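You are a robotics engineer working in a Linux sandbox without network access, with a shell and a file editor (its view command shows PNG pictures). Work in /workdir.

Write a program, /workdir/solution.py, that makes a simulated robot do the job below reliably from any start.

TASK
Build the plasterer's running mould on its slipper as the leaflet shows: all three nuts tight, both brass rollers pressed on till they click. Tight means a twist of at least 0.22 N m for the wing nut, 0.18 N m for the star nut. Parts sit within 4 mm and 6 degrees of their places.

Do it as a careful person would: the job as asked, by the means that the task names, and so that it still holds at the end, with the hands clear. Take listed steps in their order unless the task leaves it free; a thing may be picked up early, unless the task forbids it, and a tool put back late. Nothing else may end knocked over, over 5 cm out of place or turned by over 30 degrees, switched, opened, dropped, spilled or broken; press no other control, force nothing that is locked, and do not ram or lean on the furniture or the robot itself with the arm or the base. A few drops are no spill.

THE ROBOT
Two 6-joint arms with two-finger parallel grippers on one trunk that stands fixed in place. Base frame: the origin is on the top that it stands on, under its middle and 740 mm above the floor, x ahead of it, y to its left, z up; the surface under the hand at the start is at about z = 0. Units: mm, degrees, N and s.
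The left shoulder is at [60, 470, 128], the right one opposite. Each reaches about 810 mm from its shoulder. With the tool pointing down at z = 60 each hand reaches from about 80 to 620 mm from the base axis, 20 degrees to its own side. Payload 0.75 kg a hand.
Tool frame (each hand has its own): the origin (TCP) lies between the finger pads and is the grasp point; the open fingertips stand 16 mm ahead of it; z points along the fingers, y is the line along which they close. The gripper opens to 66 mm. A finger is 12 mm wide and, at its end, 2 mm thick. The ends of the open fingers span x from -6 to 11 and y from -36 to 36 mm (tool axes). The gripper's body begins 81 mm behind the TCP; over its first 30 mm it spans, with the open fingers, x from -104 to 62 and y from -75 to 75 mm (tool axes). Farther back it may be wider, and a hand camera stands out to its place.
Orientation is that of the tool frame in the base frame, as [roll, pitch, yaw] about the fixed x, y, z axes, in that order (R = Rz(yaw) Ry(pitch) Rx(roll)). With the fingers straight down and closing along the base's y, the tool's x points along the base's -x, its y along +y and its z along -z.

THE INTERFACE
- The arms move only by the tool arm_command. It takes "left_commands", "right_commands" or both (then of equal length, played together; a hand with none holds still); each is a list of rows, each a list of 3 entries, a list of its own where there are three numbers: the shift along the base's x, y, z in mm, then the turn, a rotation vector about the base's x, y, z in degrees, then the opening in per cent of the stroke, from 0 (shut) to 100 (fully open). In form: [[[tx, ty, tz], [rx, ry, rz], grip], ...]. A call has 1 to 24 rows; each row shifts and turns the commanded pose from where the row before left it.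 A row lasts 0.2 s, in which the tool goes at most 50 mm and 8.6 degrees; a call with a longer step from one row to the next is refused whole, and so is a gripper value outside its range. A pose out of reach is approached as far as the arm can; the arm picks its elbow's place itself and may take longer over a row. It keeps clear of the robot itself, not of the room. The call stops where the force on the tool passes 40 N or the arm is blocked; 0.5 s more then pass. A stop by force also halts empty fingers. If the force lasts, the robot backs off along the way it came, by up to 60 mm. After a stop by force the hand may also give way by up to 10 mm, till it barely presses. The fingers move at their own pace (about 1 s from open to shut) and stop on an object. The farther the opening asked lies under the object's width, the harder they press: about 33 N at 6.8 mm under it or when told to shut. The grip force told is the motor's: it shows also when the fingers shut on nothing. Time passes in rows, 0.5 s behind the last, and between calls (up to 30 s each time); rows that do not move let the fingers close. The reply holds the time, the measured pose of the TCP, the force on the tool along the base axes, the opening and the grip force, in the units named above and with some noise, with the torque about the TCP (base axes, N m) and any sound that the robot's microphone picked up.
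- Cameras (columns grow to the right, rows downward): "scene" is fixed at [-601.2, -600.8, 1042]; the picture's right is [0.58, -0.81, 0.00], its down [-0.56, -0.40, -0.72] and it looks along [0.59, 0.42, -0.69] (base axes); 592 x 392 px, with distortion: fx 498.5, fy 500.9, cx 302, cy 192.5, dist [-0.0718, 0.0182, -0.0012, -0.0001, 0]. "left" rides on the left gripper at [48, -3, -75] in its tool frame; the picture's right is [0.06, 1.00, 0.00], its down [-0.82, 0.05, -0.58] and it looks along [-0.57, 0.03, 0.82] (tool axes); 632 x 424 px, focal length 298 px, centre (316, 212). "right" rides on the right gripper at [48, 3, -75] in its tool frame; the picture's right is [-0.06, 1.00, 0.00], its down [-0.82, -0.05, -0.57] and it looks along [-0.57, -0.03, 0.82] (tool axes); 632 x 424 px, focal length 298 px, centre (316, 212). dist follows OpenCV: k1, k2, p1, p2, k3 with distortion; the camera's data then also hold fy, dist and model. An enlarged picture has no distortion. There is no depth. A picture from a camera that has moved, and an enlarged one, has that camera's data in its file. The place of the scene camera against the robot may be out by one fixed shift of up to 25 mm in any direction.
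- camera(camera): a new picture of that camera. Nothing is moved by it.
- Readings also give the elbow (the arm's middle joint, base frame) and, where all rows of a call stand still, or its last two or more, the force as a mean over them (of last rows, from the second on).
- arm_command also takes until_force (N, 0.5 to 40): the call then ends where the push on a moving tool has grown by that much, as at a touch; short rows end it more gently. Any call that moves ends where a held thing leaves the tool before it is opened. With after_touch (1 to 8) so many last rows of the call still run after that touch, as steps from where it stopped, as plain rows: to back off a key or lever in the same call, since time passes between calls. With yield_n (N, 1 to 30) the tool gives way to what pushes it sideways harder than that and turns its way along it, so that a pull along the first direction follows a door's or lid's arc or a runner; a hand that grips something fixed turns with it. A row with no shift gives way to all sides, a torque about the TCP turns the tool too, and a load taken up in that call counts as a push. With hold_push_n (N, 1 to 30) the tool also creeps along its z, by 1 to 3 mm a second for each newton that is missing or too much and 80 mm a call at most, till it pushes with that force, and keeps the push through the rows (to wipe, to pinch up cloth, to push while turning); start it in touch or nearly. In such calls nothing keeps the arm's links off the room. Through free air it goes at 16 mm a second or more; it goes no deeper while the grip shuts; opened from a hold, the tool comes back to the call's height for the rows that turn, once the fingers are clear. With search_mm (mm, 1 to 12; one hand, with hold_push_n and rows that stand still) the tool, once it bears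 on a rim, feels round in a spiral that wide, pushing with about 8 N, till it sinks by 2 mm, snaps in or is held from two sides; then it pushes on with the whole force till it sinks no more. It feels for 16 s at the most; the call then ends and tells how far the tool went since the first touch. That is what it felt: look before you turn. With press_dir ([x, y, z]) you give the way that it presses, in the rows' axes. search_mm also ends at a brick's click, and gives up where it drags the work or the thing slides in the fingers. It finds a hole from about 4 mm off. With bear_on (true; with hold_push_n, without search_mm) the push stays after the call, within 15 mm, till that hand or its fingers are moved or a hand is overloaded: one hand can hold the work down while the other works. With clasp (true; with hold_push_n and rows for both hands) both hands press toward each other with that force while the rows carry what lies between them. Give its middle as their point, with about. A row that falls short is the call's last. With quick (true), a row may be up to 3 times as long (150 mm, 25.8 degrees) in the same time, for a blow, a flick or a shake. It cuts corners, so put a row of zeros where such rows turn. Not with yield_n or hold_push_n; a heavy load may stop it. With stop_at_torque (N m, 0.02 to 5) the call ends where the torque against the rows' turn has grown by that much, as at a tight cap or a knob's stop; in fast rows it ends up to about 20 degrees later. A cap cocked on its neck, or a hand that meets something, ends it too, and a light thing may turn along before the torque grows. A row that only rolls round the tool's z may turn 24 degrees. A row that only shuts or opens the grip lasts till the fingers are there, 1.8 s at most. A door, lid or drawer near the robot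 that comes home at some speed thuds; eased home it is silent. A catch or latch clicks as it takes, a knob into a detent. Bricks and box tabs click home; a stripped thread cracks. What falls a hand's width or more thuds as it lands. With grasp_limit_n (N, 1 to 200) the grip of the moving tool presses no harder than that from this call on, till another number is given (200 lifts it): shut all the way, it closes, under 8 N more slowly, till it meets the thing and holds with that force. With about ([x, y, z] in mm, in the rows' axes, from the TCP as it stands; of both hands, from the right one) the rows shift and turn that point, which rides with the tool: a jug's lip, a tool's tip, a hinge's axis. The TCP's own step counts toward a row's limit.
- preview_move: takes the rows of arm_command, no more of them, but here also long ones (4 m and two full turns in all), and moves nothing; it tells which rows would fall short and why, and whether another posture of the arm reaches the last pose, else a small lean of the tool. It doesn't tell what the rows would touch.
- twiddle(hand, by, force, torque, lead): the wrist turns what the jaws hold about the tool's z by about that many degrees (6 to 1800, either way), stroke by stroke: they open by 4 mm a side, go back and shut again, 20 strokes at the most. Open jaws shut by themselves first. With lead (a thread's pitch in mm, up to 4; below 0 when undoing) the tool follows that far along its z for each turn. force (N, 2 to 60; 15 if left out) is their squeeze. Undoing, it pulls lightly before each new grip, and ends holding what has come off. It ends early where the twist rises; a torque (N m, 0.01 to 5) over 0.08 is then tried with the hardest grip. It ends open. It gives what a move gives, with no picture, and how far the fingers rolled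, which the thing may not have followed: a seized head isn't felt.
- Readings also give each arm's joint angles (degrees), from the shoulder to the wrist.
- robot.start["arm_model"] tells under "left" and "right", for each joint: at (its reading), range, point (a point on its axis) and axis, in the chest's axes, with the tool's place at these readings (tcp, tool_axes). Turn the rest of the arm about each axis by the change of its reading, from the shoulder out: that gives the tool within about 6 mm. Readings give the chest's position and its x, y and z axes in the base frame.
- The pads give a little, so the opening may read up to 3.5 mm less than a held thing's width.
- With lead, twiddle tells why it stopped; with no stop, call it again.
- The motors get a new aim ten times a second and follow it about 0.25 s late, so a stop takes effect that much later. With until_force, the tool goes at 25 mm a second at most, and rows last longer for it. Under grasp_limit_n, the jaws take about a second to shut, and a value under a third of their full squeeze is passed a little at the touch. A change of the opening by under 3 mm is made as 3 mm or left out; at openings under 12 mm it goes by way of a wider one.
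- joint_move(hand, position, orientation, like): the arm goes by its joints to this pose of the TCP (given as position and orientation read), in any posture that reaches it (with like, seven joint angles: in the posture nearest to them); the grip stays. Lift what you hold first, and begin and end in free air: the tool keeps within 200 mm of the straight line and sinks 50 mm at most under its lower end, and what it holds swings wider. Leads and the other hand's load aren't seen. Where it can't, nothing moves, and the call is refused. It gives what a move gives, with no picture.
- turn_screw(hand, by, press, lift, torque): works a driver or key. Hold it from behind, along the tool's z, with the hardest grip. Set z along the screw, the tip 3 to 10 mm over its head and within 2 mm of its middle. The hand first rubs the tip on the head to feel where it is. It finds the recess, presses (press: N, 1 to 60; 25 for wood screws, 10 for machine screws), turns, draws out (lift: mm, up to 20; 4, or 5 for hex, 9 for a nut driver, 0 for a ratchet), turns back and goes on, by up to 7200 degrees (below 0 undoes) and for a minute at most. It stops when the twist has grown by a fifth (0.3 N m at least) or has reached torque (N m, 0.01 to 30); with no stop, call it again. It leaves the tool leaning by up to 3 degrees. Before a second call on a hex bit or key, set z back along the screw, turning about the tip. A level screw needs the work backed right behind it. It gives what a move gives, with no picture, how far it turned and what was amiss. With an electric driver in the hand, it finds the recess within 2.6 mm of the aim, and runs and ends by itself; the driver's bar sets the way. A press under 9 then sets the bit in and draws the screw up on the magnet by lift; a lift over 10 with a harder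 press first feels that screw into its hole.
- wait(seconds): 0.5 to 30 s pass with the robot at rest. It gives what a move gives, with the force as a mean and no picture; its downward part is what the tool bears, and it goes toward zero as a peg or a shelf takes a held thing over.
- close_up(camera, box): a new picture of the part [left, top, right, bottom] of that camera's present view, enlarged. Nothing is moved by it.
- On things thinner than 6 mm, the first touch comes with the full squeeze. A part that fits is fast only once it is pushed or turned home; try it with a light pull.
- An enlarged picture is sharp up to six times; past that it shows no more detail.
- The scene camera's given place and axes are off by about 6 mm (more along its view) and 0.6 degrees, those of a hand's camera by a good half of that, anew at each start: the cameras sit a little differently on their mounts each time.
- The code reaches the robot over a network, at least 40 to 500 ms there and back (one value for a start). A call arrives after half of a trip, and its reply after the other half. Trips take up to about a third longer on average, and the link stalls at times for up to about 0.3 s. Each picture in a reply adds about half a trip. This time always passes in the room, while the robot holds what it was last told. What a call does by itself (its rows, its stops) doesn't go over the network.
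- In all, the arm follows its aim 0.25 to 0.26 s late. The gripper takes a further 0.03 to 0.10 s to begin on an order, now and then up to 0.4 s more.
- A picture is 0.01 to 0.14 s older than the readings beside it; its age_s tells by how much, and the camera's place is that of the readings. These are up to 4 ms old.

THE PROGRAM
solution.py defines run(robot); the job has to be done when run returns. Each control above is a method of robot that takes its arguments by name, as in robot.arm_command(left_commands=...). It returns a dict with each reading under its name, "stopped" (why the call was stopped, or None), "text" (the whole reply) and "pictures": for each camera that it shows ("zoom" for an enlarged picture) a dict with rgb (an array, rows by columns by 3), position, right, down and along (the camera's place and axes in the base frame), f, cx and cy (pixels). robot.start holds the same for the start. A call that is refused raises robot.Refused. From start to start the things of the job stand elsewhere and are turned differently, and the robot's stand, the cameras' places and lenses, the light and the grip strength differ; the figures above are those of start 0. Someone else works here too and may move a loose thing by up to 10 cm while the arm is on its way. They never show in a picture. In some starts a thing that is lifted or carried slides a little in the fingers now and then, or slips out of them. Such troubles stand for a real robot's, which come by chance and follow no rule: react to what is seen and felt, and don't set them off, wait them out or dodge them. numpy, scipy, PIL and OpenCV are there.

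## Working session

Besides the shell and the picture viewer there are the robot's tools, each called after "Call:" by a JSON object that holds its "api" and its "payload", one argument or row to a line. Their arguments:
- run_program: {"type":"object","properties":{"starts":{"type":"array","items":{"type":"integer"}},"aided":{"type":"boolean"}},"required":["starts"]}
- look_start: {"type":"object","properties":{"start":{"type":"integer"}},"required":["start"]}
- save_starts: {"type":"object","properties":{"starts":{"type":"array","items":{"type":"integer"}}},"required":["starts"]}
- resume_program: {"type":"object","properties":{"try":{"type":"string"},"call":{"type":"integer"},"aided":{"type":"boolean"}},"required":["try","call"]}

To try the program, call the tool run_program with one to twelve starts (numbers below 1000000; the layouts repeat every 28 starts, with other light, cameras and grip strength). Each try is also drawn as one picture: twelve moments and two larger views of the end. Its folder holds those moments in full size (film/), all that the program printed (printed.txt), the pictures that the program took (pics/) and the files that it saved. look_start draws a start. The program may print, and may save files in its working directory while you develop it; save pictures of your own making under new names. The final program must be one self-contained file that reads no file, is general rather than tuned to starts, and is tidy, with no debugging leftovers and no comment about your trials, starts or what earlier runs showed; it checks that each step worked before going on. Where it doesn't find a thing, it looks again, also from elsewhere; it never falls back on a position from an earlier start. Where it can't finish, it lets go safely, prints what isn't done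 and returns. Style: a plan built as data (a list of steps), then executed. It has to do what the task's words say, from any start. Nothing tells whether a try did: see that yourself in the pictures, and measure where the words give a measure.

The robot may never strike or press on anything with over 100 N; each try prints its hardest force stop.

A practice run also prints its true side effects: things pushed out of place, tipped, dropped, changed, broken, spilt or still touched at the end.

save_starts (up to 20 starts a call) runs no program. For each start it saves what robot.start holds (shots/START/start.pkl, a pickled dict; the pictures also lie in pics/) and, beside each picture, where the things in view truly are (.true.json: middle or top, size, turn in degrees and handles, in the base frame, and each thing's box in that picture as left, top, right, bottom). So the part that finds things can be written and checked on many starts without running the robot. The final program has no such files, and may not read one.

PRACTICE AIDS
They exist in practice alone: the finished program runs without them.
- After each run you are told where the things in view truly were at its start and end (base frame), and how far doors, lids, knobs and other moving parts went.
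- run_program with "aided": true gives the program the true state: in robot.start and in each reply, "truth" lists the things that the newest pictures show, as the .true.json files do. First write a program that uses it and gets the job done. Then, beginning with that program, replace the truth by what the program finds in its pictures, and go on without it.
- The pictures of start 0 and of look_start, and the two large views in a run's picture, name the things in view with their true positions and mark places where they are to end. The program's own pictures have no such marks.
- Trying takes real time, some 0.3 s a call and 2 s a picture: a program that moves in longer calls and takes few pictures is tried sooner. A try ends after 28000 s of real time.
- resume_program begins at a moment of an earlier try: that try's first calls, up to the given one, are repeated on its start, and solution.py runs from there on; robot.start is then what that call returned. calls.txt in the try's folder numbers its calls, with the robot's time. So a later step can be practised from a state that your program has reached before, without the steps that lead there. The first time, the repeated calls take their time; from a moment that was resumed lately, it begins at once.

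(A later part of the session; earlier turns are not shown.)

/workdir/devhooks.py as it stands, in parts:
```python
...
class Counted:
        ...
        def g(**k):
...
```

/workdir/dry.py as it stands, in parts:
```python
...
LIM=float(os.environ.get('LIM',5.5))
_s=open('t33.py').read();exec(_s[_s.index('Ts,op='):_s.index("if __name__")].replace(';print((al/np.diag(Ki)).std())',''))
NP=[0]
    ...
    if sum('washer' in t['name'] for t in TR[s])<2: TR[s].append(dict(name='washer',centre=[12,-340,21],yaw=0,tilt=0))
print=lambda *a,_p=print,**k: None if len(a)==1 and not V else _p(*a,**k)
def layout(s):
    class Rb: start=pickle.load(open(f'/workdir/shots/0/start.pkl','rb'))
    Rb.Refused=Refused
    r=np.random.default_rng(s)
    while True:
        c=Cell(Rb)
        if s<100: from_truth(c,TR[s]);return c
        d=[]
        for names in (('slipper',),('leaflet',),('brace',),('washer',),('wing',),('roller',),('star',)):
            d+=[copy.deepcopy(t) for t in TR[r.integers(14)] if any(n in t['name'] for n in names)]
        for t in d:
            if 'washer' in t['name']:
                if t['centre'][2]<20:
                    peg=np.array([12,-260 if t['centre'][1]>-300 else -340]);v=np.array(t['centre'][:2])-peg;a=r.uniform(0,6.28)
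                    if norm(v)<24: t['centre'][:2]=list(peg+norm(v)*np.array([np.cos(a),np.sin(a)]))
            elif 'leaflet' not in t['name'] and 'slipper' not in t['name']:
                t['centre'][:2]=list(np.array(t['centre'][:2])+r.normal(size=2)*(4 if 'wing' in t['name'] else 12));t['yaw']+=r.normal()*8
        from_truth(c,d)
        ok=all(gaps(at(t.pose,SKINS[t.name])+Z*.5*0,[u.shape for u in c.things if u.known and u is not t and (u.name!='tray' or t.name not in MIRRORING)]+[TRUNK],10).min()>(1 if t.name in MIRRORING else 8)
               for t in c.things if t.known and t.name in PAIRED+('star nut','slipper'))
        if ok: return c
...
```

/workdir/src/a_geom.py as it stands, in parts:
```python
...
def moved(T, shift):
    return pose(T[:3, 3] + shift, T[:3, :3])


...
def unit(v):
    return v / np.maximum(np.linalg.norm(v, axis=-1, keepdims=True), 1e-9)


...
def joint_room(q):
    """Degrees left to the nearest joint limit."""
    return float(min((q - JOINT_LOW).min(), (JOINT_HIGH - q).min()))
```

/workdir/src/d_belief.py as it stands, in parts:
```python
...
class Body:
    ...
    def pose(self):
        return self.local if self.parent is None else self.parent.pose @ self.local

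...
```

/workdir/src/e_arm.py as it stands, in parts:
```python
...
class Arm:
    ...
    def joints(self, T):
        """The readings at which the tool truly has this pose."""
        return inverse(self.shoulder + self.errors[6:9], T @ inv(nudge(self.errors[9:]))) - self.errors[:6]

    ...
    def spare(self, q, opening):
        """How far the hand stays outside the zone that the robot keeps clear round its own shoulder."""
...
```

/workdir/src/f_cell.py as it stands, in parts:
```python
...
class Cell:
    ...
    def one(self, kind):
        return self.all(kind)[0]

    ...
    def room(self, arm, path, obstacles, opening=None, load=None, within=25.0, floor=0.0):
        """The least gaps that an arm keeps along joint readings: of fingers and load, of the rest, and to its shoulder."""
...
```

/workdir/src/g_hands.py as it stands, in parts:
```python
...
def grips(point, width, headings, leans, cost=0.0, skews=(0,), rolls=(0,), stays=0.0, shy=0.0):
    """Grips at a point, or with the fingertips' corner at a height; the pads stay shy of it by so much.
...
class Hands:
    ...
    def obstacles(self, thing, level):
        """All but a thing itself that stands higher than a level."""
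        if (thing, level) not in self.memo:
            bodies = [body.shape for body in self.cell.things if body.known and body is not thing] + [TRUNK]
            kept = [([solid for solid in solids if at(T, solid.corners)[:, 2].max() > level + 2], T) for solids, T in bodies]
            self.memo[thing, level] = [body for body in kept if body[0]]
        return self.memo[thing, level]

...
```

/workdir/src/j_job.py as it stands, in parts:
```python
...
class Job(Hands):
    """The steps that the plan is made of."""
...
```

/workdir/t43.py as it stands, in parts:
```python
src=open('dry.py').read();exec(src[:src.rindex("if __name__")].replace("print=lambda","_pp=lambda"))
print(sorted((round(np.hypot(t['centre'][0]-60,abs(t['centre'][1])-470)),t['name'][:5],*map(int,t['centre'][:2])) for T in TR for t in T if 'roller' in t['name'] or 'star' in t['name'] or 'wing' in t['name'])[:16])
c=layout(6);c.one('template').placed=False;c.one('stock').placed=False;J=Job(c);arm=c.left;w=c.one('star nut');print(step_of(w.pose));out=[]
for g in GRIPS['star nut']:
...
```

View /workdir/m.png

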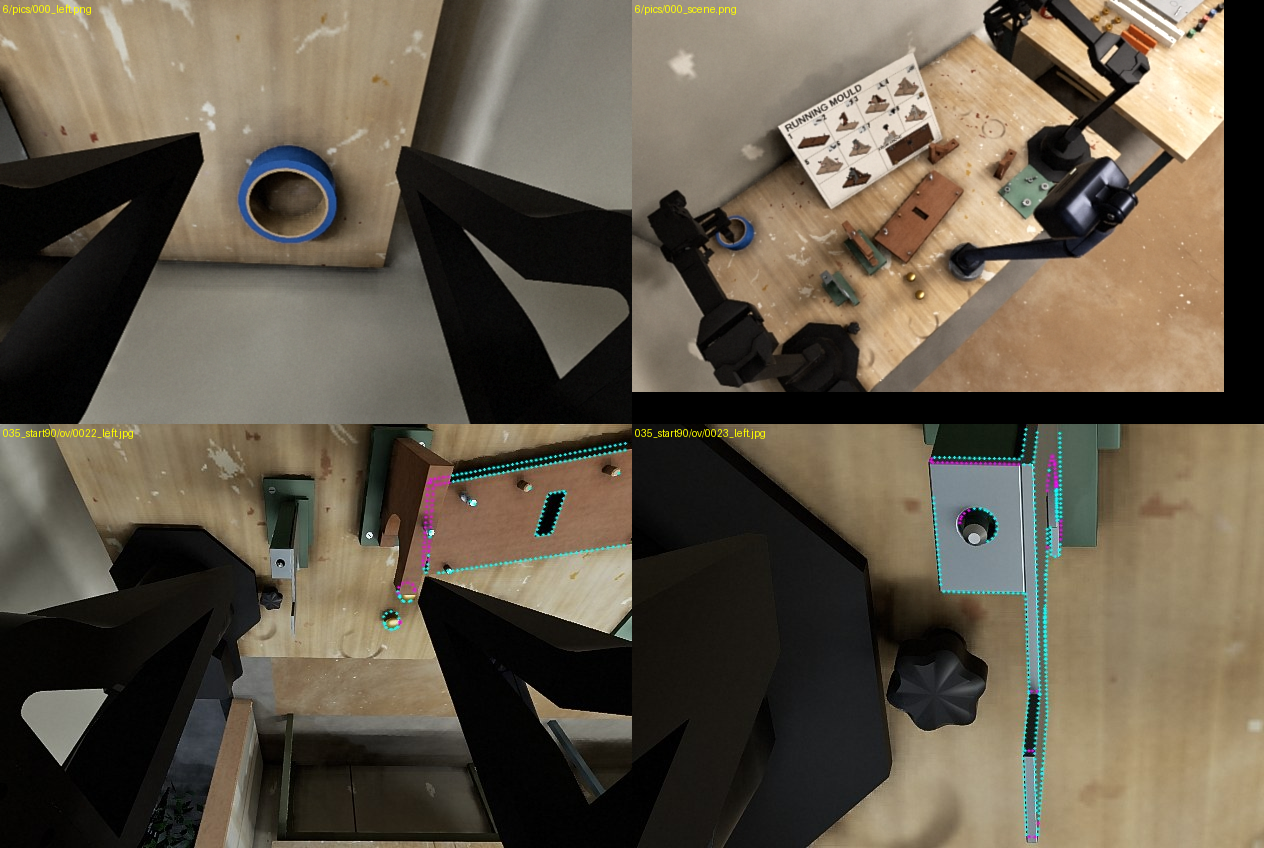

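```bash
cd /workdir && cat > t44.py <<'E'
src=open('dry.py').read();exec(src[:src.rindex("if __name__")].replace("print=lambda","_pp=lambda"))
c=layout(6);c.one('template').placed=False;c.one('stock').placed=False;J=Job(c);arm=c.left;w=c.one('star nut');obs=J.obstacles(w,0.)
r=np.random.default_rng(0)
for shy in (0,5.6,9):
  rows=[]
  for k in range(14000):
    h,l,ro=r.uniform((0,-62,-35),(360,62,35));g=grips((0,0,24.),31,[h],[l],rolls=[ro],shy=shy)[0];T=w.pose@g.pose;q=arm.joints(T)
    if joint_room(q)<.8: continue
    op=38;sp=arm.spare(q,op)
    if sp<6: continue
    ax=T[:3,2]/T[2,2];side=unit(T[:3,1]*(1,1,0));ways=(Z,ax,ax-side*(ax@side))
    res=[(round(arm.spare(arm.joints(moved(T,way*22)),op)),round(c.room(arm,[arm.joints(moved(T,s)) for s in np.outer((0,6,15,30),way)],obs,op,within=16,floor=-16)[1])) for way in ways]
    if max(x[1] for x in res)>=5: rows.append((round(sp,1),round(h),round(l),round(ro),q.round(),*res))
  print('shy',shy)
  for x in sorted(rows,key=lambda r:-r[0])[:7]: print('  ',*x)
E
python3 t44.py
```

```text
shy 0
   11.2 287 13 11 [-74. -18. 152.  -8.  62.  20.] (11, 7) (16, 4) (16, 7)
   10.9 286 18 12 [-76. -13. 149.  -7.  65.  19.] (11, 6) (18, 3) (18, 6)
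   10.5 285 14 12 [-74. -17. 151.  -8.  63.  22.] (11, 6) (16, 3) (16, 6)
   9.9 286 11 11 [-75. -19. 152.  -8.  61.  22.] (11, 8) (15, 5) (15, 8)
   9.7 296 13 9 [-75. -19. 152.  -8.  61.  11.] (10, 6) (15, 3) (15, 5)
   9.2 297 14 8 [-76. -19. 152.  -7.  61.   9.] (9, 6) (15, 4) (15, 6)
   9.0 114 -24 -10 [ -75.  -10.  148.   -7.   68. -169.] (9, 5) (19, 1) (19, 4)
shy 5.6
   14.6 109 -14 -12 [ -74.  -17.  151.   -8.   63. -162.] (16, 6) (22, 1) (22, 5)
   12.8 114 -13 -9 [ -75.  -19.  152.   -8.   62. -168.] (15, 5) (20, 5) (20, 5)
   10.9 263 22 28 [-74.   0. 141.  -9.  74.  40.] (11, 5) (24, 5) (23, 5)
   9.7 262 19 27 [-75.  -3. 143.  -9.  72.  42.] (10, 6) (22, 6) (19, 6)
   8.6 75 -21 -33 [ -74.    1.  141.   -8.   76. -133.] (9, 9) (24, 9) (20, 9)
   7.1 77 -16 -25 [ -75.   -6.  145.   -8.   70. -134.] (8, 6) (18, 6) (15, 6)
   6.3 256 8 25 [-72.  -9. 147. -11.  67.  54.] (7, 8) (15, 8) (11, 8)
shy 9
   20.1 290 14 11 [-76. -15. 150.  -8.  62.  16.] (20, 7) (26, 4) (26, 7)
   19.9 286 14 13 [-74. -15. 150. -10.  63.  22.] (20, 5) (25, 1) (26, 4)
   18.7 113 -18 -11 [ -75.  -14.  149.   -8.   65. -167.] (19, 5) (27, 2) (26, 5)
   17.7 271 42 33 [-74.  14. 133.  -9.  84.  25.] (18, 5) (44, 5) (43, 5)
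   17.1 111 -12 -10 [ -74.  -19.  152.   -9.   61. -163.] (19, 6) (24, 4) (24, 6)
   15.1 262 27 33 [-74.   6. 138.  -9.  78.  39.] (16, 10) (32, 10) (31, 10)
   14.1 265 19 26 [-74.  -3. 143. -10.  71.  40.] (14, 5) (25, 5) (24, 5)
```

```bash
cd /workdir && ls && wc -l src/* && cat mk.sh
```

```text
__pycache__
an1.py
an2.pkl
an2.py
an3.pkl
an3.py
an4.py
batch.py
bound.pkl
col0.pkl
col1.pkl
d1.txt
d2.txt
dev.py
dev2.py
devhooks.py
drops.py
dry.py
ed1.py
ed2.py
ed3.py
ed4.py
em.pkl
em0.py
em1.py
ev.sh
exp1.py
exp2.py
exp3.py
exp4.py
exp5.py
exp6.py
exp7.py
exp8.py
fit.pkl
fr.py
held.py
ins.py
lay.py
lg.sh
lib0.py
lib1.py
m.png
m1.png
m2.png
m3.png
mk.sh
mont.py
o0.txt
o1.txt
o2.txt
off.py
old
ov.py
p1.txt
p2.txt
p4.txt
p9.txt
par.pkl
pics
plot.py
prep.py
probe1.py
reg.py
runs
self.pkl
sf.py
sf2.py
shapefit.py
shots
solution.py
src
start0
sv.py
t1.py
t10.py
t11.py
t12.py
t13.py
t14.py
t15.py
t16.py
t17.py
t18.py
t19.py
t2.py
t20.py
t21.py
t22.py
t23.py
t24.py
t25.py
t26.py
t27.py
t28.py
t29.py
t3.py
t30.py
t31.py
t32.py
t33.py
t34.py
t35.py
t36.py
t37.py
t38.py
t39.py
t4.py
t40.py
t41.py
t42.py
t43.py
t44.py
t5.py
t6.py
t7.py
t8.py
t9.py
v
wide.py
   141 src/a_geom.py
   204 src/b_shapes.py
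   224 src/c_sight.py
    96 src/d_belief.py
   222 src/e_arm.py
   246 src/f_cell.py
   298 src/f_scout.py
   412 src/g_hands.py
   361 src/j_job.py
  2204 total
#!/bin/bash
# mk.sh [extra files]: build solution.py from the parts
cd /workdir; cat src/*.py "$@" > solution.py; python3 -m py_compile solution.py && python3 -m pyflakes solution.py 2>/dev/null | head
```

```bash
cd /workdir && cat src/a_geom.py src/b_shapes.py
```

```text
from collections import namedtuple
from itertools import groupby
from operator import itemgetter

import cv2
import numpy as np
from scipy.linalg import block_diag
from scipy.spatial.transform import Rotation

X, Y, Z = np.eye(3)
first = itemgetter(0)


# ---------------------------------------------------------------- geometry

def turn(vector):
    """Rotation matrix of a rotation vector in degrees."""
    return cv2.Rodrigues(np.radians(np.array(vector, float)))[0]


def turn_of(matrix):
    """Rotation vector in degrees of a rotation matrix."""
    return Rotation.from_matrix(matrix).as_rotvec(degrees=True)


def pose(place=(0, 0, 0), axes=None):
    T = np.eye(4)
    T[:3, 3] = place
    if axes is not None:
        T[:3, :3] = axes
    return T


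def flat(x, y, z=0.0, heading=0.0):
    """An upright pose."""
    return pose((x, y, z), turn(Z * heading))


def inv(T):
    return pose(-T[:3, :3].T @ T[:3, 3], T[:3, :3].T)


def at(T, points):
    return np.asarray(points, float) @ T[:3, :3].T + T[:3, 3]


def moved(T, shift):
    return pose(T[:3, 3] + shift, T[:3, :3])


def nudge(step):
    """The pose of six numbers: a shift in mm and a turn in degrees."""
    return pose(step[:3], turn(step[3:]))


def step_of(T):
    return np.r_[T[:3, 3], turn_of(T[:3, :3])]


def blend(A, B, share):
    return pose(A[:3, 3] + share * (B[:3, 3] - A[:3, 3]),
                turn(share * turn_of(B[:3, :3] @ A[:3, :3].T)) @ A[:3, :3])


def norm(v):
    return float(np.linalg.norm(v))


def unit(v):
    return v / np.maximum(np.linalg.norm(v, axis=-1, keepdims=True), 1e-9)


def wrap(angle, period=360.0):
    return (angle + period / 2) % period - period / 2


def bearing(v):
    return float(np.degrees(np.arctan2(v[1], v[0])))


def heading_of(T):
    return bearing(T[:3, 1]) - 90


def tilt_of(T):
    return float(np.degrees(np.arccos(np.clip(abs(T[2, 2]), 0, 1))))


def downward(heading, lean=0.0, roll=0.0):
    """Tool axes with the fingers down and the camera looking along the heading.
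    A positive lean swings the fingertips back, towards the camera's side."""
    return turn(Z * heading) @ turn(X * roll) @ turn(Y * (lean + 180))


def twists(T):
    """Base-frame twists (about the origin, in radians) of the six small steps of a frame."""
    R = T[:3, :3]
    G = np.zeros((6, 6))
    G[:3, :3] = R
    G[3:, 3:] = np.radians(R)
    G[:3, 3:] = np.cross(T[:3, 3], G[3:, 3:].T).T
    return G


# ---------------------------------------------------------------- the arms' kinematics

UPPER_ARM = np.array([60.0, 0.0, 300.0])
FOREARM, HAND_LENGTH = 300.0, 199.7
JOINT_LOW = np.array([-76.4, -98.0, 20.0, -170.0, 8.0, -171.0])
JOINT_HIGH = np.array([76.4, 66.0, 174.0, 170.0, 123.0, 171.0])


def forward(shoulder, q):
    """The tool's pose, and each joint's point and axis."""
    R1 = turn(Z * q[0])
    elbow = shoulder + R1 @ turn(Y * q[1]) @ UPPER_ARM
    R3 = R1 @ turn(Y * (q[1] + q[2] - 90))
    wrist = elbow + R3[:, 0] * FOREARM
    R5 = R3 @ turn(X * q[3]) @ turn(Y * q[4])
    T = pose(wrist + R5[:, 0] * HAND_LENGTH, R5 @ turn(X * q[5]) @ turn(Y * 90))
    points = np.array([shoulder, shoulder, elbow, wrist, wrist, wrist])
    axes = np.array([Z, R1[:, 1], R1[:, 1], R3[:, 0], R5[:, 1], R5[:, 0]])
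    return T, points, axes


def inverse(shoulder, T):
    """The joint angles of a tool pose; out of reach, the arm is stretched towards it."""
    w = T[:3, 3] - T[:3, 2] * HAND_LENGTH - shoulder
    swing, far, upper = bearing(w), norm(w), norm(UPPER_ARM)
    inner = np.degrees(np.arccos(np.clip((upper ** 2 + far ** 2 - FOREARM ** 2) / (2 * upper * far), -1, 1)))
    bend = np.degrees(np.arccos(np.clip((far ** 2 - upper ** 2 - FOREARM ** 2) / (2 * upper * FOREARM), -1, 1)))
    crank = bearing(UPPER_ARM[[2, 0]])
    lift, elbow = bearing((w[2], norm(w[:2]))) - inner - crank, bend + crank
    M = (turn(Z * swing) @ turn(Y * (lift + elbow - 90))).T @ T[:3, :3] @ turn(Y * -90)
    pitch = np.degrees(np.arccos(np.clip(M[0, 0], -1, 1)))
    return np.array([swing, lift, elbow, bearing((-M[2, 0], M[1, 0])), pitch, bearing((M[0, 2], M[0, 1]))])


def joint_room(q):
    """Degrees left to the nearest joint limit."""
    return float(min((q - JOINT_LOW).min(), (JOINT_HIGH - q).min()))


# ---------------------------------------------------------------- the things' shapes

BENCH, WOOD, PALE, STEEL, ZINC, GREEN, BRASS, BLACK, HOLE, ROBOT, PAPER, GLINT = range(12)
BLUNT, SHARP, LIDS = range(3)


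class Solid:
    """A convex solid between two rings of corners. It shows no edges, all, or only those of its lids."""

    def __init__(self, low, high, stuff, sharp=SHARP):
        low, high = np.array(low, float), np.array(high, float)
        n = len(low)
        self.corners = np.vstack([low, high])
        self.stuff, self.sharp = stuff, sharp
        self.middle = self.corners.mean(0)
        self.low, self.high = self.corners.min(0), self.corners.max(0)
        self.radius = np.linalg.norm(self.corners - self.middle, axis=1).max()
        low2, high2 = np.roll(low, -1, 0), np.roll(high, -1, 0)
        normals = unit(np.vstack([np.cross(low, low2).sum(0), np.cross(high, high2).sum(0),
                                  np.cross(high2 - low, high - low2)]))
        spots = np.vstack([low.mean(0), high.mean(0), (low + low2 + high + high2) / 4])
        self.normals = normals * np.sign(((spots - self.middle) * normals).sum(1))[:, None]
        self.offsets = (self.normals * spots).sum(1)
        i = np.arange(n)
        j = (i + 1) % n
        self.ends = np.vstack([np.c_[i, j], np.c_[i + n, j + n], np.c_[j, j + n]])
        self.faces = np.vstack([np.c_[0 * i, i + 2], np.c_[0 * i + 1, i + 2], np.c_[i + 2, j + 2]])
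        self.creased = (self.normals[self.faces[:, 0]] * self.normals[self.faces[:, 1]]).sum(1) < 0.6

    def hit(self, eye, rays):
        """How far along each ray it is met (inf where missed), and on which face."""
        towards = rays @ self.normals.T
        towards[np.abs(towards) < 1e-9] = 1e-9
        t = (self.offsets - self.normals @ eye) / towards
        entering = np.where(towards < 0, t, -np.inf)
        face, near = entering.argmax(1), entering.max(1)
        met = (near < np.where(towards > 0, t, np.inf).min(1)) & (near > 0)
        return np.where(met, near, np.inf), face


def prism(outline, axis, low, high, stuff, sharp=SHARP):
    return Solid(np.insert(np.array(outline, float), axis, low, 1),
                 np.insert(np.array(outline, float), axis, high, 1), stuff, sharp)


def box(xs, ys, zs, stuff, sharp=SHARP):
    return prism([(xs[0], ys[0]), (xs[1], ys[0]), (xs[1], ys[1]), (xs[0], ys[1])], 2, *zs, stuff, sharp)


def post(x, y, zs, radius, stuff, top_radius=None, sides=20, sharp=SHARP):
    a = np.arange(sides) * 2 * np.pi / sides
    ring = np.c_[np.cos(a), np.sin(a), 0 * a] * (1 + 3.3 / sides ** 2)
    return Solid(ring * radius + (x, y, zs[0]), ring * (top_radius or radius) + (x, y, zs[1]), stuff, sharp)


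def disc(x, y, z, radius, stuff=HOLE):
    """A patch on a face: a dark hole, or bare metal that glints."""
    return post(x, y, (z - 0.02, z + 0.02), radius, stuff, sharp=LIDS)


def pin(x, y, zs, radius, stuff, chamfer=1.3):
    neck = zs[1] - chamfer
    return [post(x, y, (zs[0], neck), radius, stuff, sharp=BLUNT),
            post(x, y, (neck, zs[1]), radius, stuff, radius - chamfer, sharp=BLUNT),
            disc(x, y, zs[1], radius - chamfer, GLINT if stuff == STEEL else stuff)]


def profile(levels, back, ys, stuff):
    """A plate with a straight back edge; levels are (z, x) points up its moulded front edge."""
    return [prism([(x0, z0), (back, z0), (back, z1), (x1, z1)], 1, *ys, stuff)
            for (z0, x0), (z1, x1) in zip(levels, levels[1:]) if z1 > z0]


def slipper_shape(L=140, W=58, H=22, mx=25.4, my=9.4, mc=0, sx=42, sy=107, sr=4, sh=53, dy=43.8, dr=4, dh=38, px=-50,
                  py=115, pr=4, ph=34.5):
    solids = [box((-W, W), (-L, L), (0, H), WOOD), box((mc - mx, mc + mx), (-my, my), (H - 0.02, H + 0.02), HOLE, LIDS)]
    for s in (1, -1):
        solids += pin(sx, s * sy, (H, sh), sr, STEEL, 0.95) + pin(sx, s * dy, (H, dh), dr, PALE)
        solids += pin(px, s * py, (H, ph), pr, STEEL)
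    return solids


def stock_shape(L=55, T=9, H=124.5, sx=12, sr=3.0, sh=140, tx=25, td=18, a=17.2, b=-36, c=27.5, d=82.3, e=102.3):
    levels = [(0, -L), (a, -L), (a, b), (c, b), (29, -26), (36, -14), (48, -5), (61, -1), (d, 0), (d, -14),
              (93, -17), (101, -27), (e, -37), (e, -L), (H, -L)]
    return (profile(levels, L, (-T, T), WOOD) + [box((-tx, tx), (-T, T), (2 - td, 0), WOOD), box((2 - tx, tx - 2), (2 - T, T - 2), (-td, 2 - td), WOOD, BLUNT)]
            + pin(sx, 0, (H, sh), sr, STEEL, 0.9))


def template_shape(f=-55, k=26, y0=-12, y1=-9.5, z0=0, H=126, tb=-30, th=149, fx=-4, fy=9, hx=12, hr=4, d=79.7, e=99.5,
                   ft=2.5):
    levels = [(z0, f), (16, f), (16, -40), (26, -40), (28, -28), (34, -17), (46, -8), (60, -4), (d, -3), (d, -17),
              (91, -21), (98, -29), (e, -39), (e, f), (H, f)]
    return (profile(levels, k, (y0, y1), ZINC) + [box((f, tb), (y0, y1), (H, th), ZINC),
            box((fx, k), (y1, fy), (H - ft, H), ZINC), disc(hx, 0, H, hr)])


def brace_shape(L=56, W=14, F=11.6, T=7.9, H=95, U=42.5, a=-15.6, b=3.6, c=68, d=94.9, h1=22.1, h2=-41.1, hr=4.5):
    return [box((-W, W), (-L, L), (0, F), WOOD), box((-T, T), (U, L), (F, H), WOOD),
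            prism([(a, F), (b, F), (U, c), (U, d)], 0, -T, T, WOOD), disc(0, h1, F, hr), disc(0, h2, F, hr)]


def washer_shape(r=11.25, h=5, hr=5.0):
    return [post(0, 0, (0, h), r, STEEL, sides=24, sharp=LIDS), disc(0, 0, h, hr, GLINT), disc(0, 0, 0, hr, GLINT)]


def wing_shape(r=7.94, rb=7.74, h=11.1, hr=4.3, t=1.9, w=21.07, top=22.8, a=12.6, b=19.24, c=18.63, d=13.74, e=21.8, f=0.8, g=11.5, w2=20.87):
    outline = np.array([(6.6, f), (w2, d), (w, c), (b, top), (a, e), (6.6, g)])
    return [post(0, 0, (0, h), rb, STEEL, r, sides=24), disc(0, 0, h, hr, GLINT)] + [
        prism(outline * (s, 1), 0, -t, t, STEEL) for s in (1, -1)]


def star_shape(r=7.5, h=17.4, top=27.5, c=11.25, l=5.75, core=14.35):
    lobes = [post(c * np.cos(a), c * np.sin(a), (h, top), l, BLACK, sides=14) for a in np.radians(np.arange(0, 360, 60))]
    return lobes + [post(0, 0, (0, h), r, BLACK), post(0, 0, (h, top), core, BLACK)]


def roller_shape(r=12, h=15.8, top=17.8, tr=8):
    return [post(0, 0, (0, h), r, BRASS, sides=28), post(0, 0, (h, top), r, BRASS, tr, sides=28)]


def tray_shape(W=60, L=75, H=8, px=-28, py=40, pr=7.5, ph=18, qr=3, qh=24):
    solids = [box((-W, W), (-L, L), (0, H), GREEN)]
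    for s in (1, -1):
        solids += [post(px, s * py, (H, ph), pr, GREEN, sharp=BLUNT)] + pin(px, s * py, (ph, qh), qr, STEEL)
    return solids


def socket_shape():
    """The block that the stock stands in, in the stock's frame."""
    return [box((-60, 60), (-30, 30), (-22, 0), GREEN)]


def hanger_shape():
    """The stand that the template hangs on, in the template's frame."""
    return [box((-30, 50), (-30, 30), (-14, -6), GREEN), box((-60, 32.6), (-22, -6), (-14, -1.5), GREEN),
            box((-4, 26), (-9, 9), (-6, 123.5), GREEN)] + pin(12, 0, (123.5, 133), 2.7, STEEL)


def leaflet_shape():
    return [prism([(-96, 0), (-93, 0), (60, 263), (57, 265)], 1, -210, 210, PAPER),
            prism([(-93, 0), (96, 0), (60, 263)], 1, -205, 205, PAPER, BLUNT)]


def trunk_shape():
    solids = [post(0, 0, (0, 80), 48, ROBOT, sides=12, sharp=BLUNT), post(-8, 0, (80, 700), 28, ROBOT, sides=8, sharp=BLUNT)]
    for y in (470, -470):
        solids += [post(60, y, (0, 14), 104, ROBOT, sides=8, sharp=BLUNT),
                   post(60, y, (14, 150), 58, ROBOT, sides=12, sharp=BLUNT),
                   box((-125, 0), (y - 45, y + 45), (0, 75), ROBOT, BLUNT)]
    return solids


def finger_shape(opening):
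    """Both fingers in the tool's frame."""
    solids = []
    for side in (1, -1):
        rings = [[(x, side * (opening / 2 + y), z) for x, y in ((x0, y0), (x1, y0), (x1, y1), (x0, y1))]
                 for x0, x1, y0, y1, z in ((-1.84, 8.15, 0, 1.37, 15.5), (-20.2, 18.35, 5.1, 23.5, -35),
                                           (-24, 27, 4, 27, -43), (-28, 30, 4, 28, -58), (-22, 22, 4, 24, -78))]
        solids += [Solid(a, b, ROBOT, BLUNT if k else SHARP) for k, (a, b) in enumerate(zip(rings, rings[1:]))]
    return solids


HAND = [box((-30, 30), (-75, 75), (-104, -78), ROBOT, BLUNT), box((28, 63), (-18, 18), (-100, -66), ROBOT, BLUNT),
        prism([(-30, -112), (-72, -92), (-104, -104), (-98, -142), (-30, -140)], 1, -24, 24, ROBOT, BLUNT),
        box((-30, 30), (-30, 30), (-225, -104), ROBOT, BLUNT)]
LINK = [box((-25, 320), (-27, 27), (-27, 27), ROBOT, BLUNT)]


def skin(solids, spacing):
    """Points all over the surfaces of some solids."""
    def divide(a, b):
        return np.linspace(a, b, int(np.linalg.norm(b - a, axis=-1).max() / spacing) + 2)

    points = []
    for solid in solids:
        rings = solid.corners.reshape(2, -1, 3)
        rims = np.concatenate([divide(rings[:, k - 1], rings[:, k])[1:] for k in range(rings.shape[1])])
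        middles = rings.mean(1)
        points += [divide(rims[:, 0], rims[:, 1])] + [divide(rims[:, k], 0 * rims[:, k] + middles[k]) for k in (0, 1)]
    points = np.vstack([p.reshape(-1, 3) for p in points])
    return points[np.unique(np.floor(points / (0.5 * spacing)), axis=0, return_index=True)[1]]


def gaps(points, bodies, within):
    """Each point's distance from the nearest of some (solids, pose) bodies, as far as it is within that much."""
    gap = np.full(len(points), float(within))
    for solids, T in bodies:
        local = (points - T[:3, 3]) @ T[:3, :3]
        low, high = np.array([solid.low for solid in solids]), np.array([solid.high for solid in solids])
        close = np.flatnonzero(((local > low.min(0) - within) & (local < high.max(0) + within)).all(1))
        if not len(close):
            continue
        local = local[close]
        for k in np.flatnonzero(((local.max(0) > low - within) & (local.min(0) < high + within)).all(1)):
            boxed = np.sqrt((np.maximum(np.maximum(low[k] - local, local - high[k]), 0) ** 2).sum(1))
            near = np.flatnonzero(boxed < within)
            if len(near) and solids[k].stuff not in (HOLE, GLINT):
                planes = (local[near] @ solids[k].normals.T - solids[k].offsets).max(1)
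                gap[close[near]] = np.minimum(gap[close[near]], np.where(planes > 0, np.maximum(planes, boxed[near]), planes))
    return gap
```

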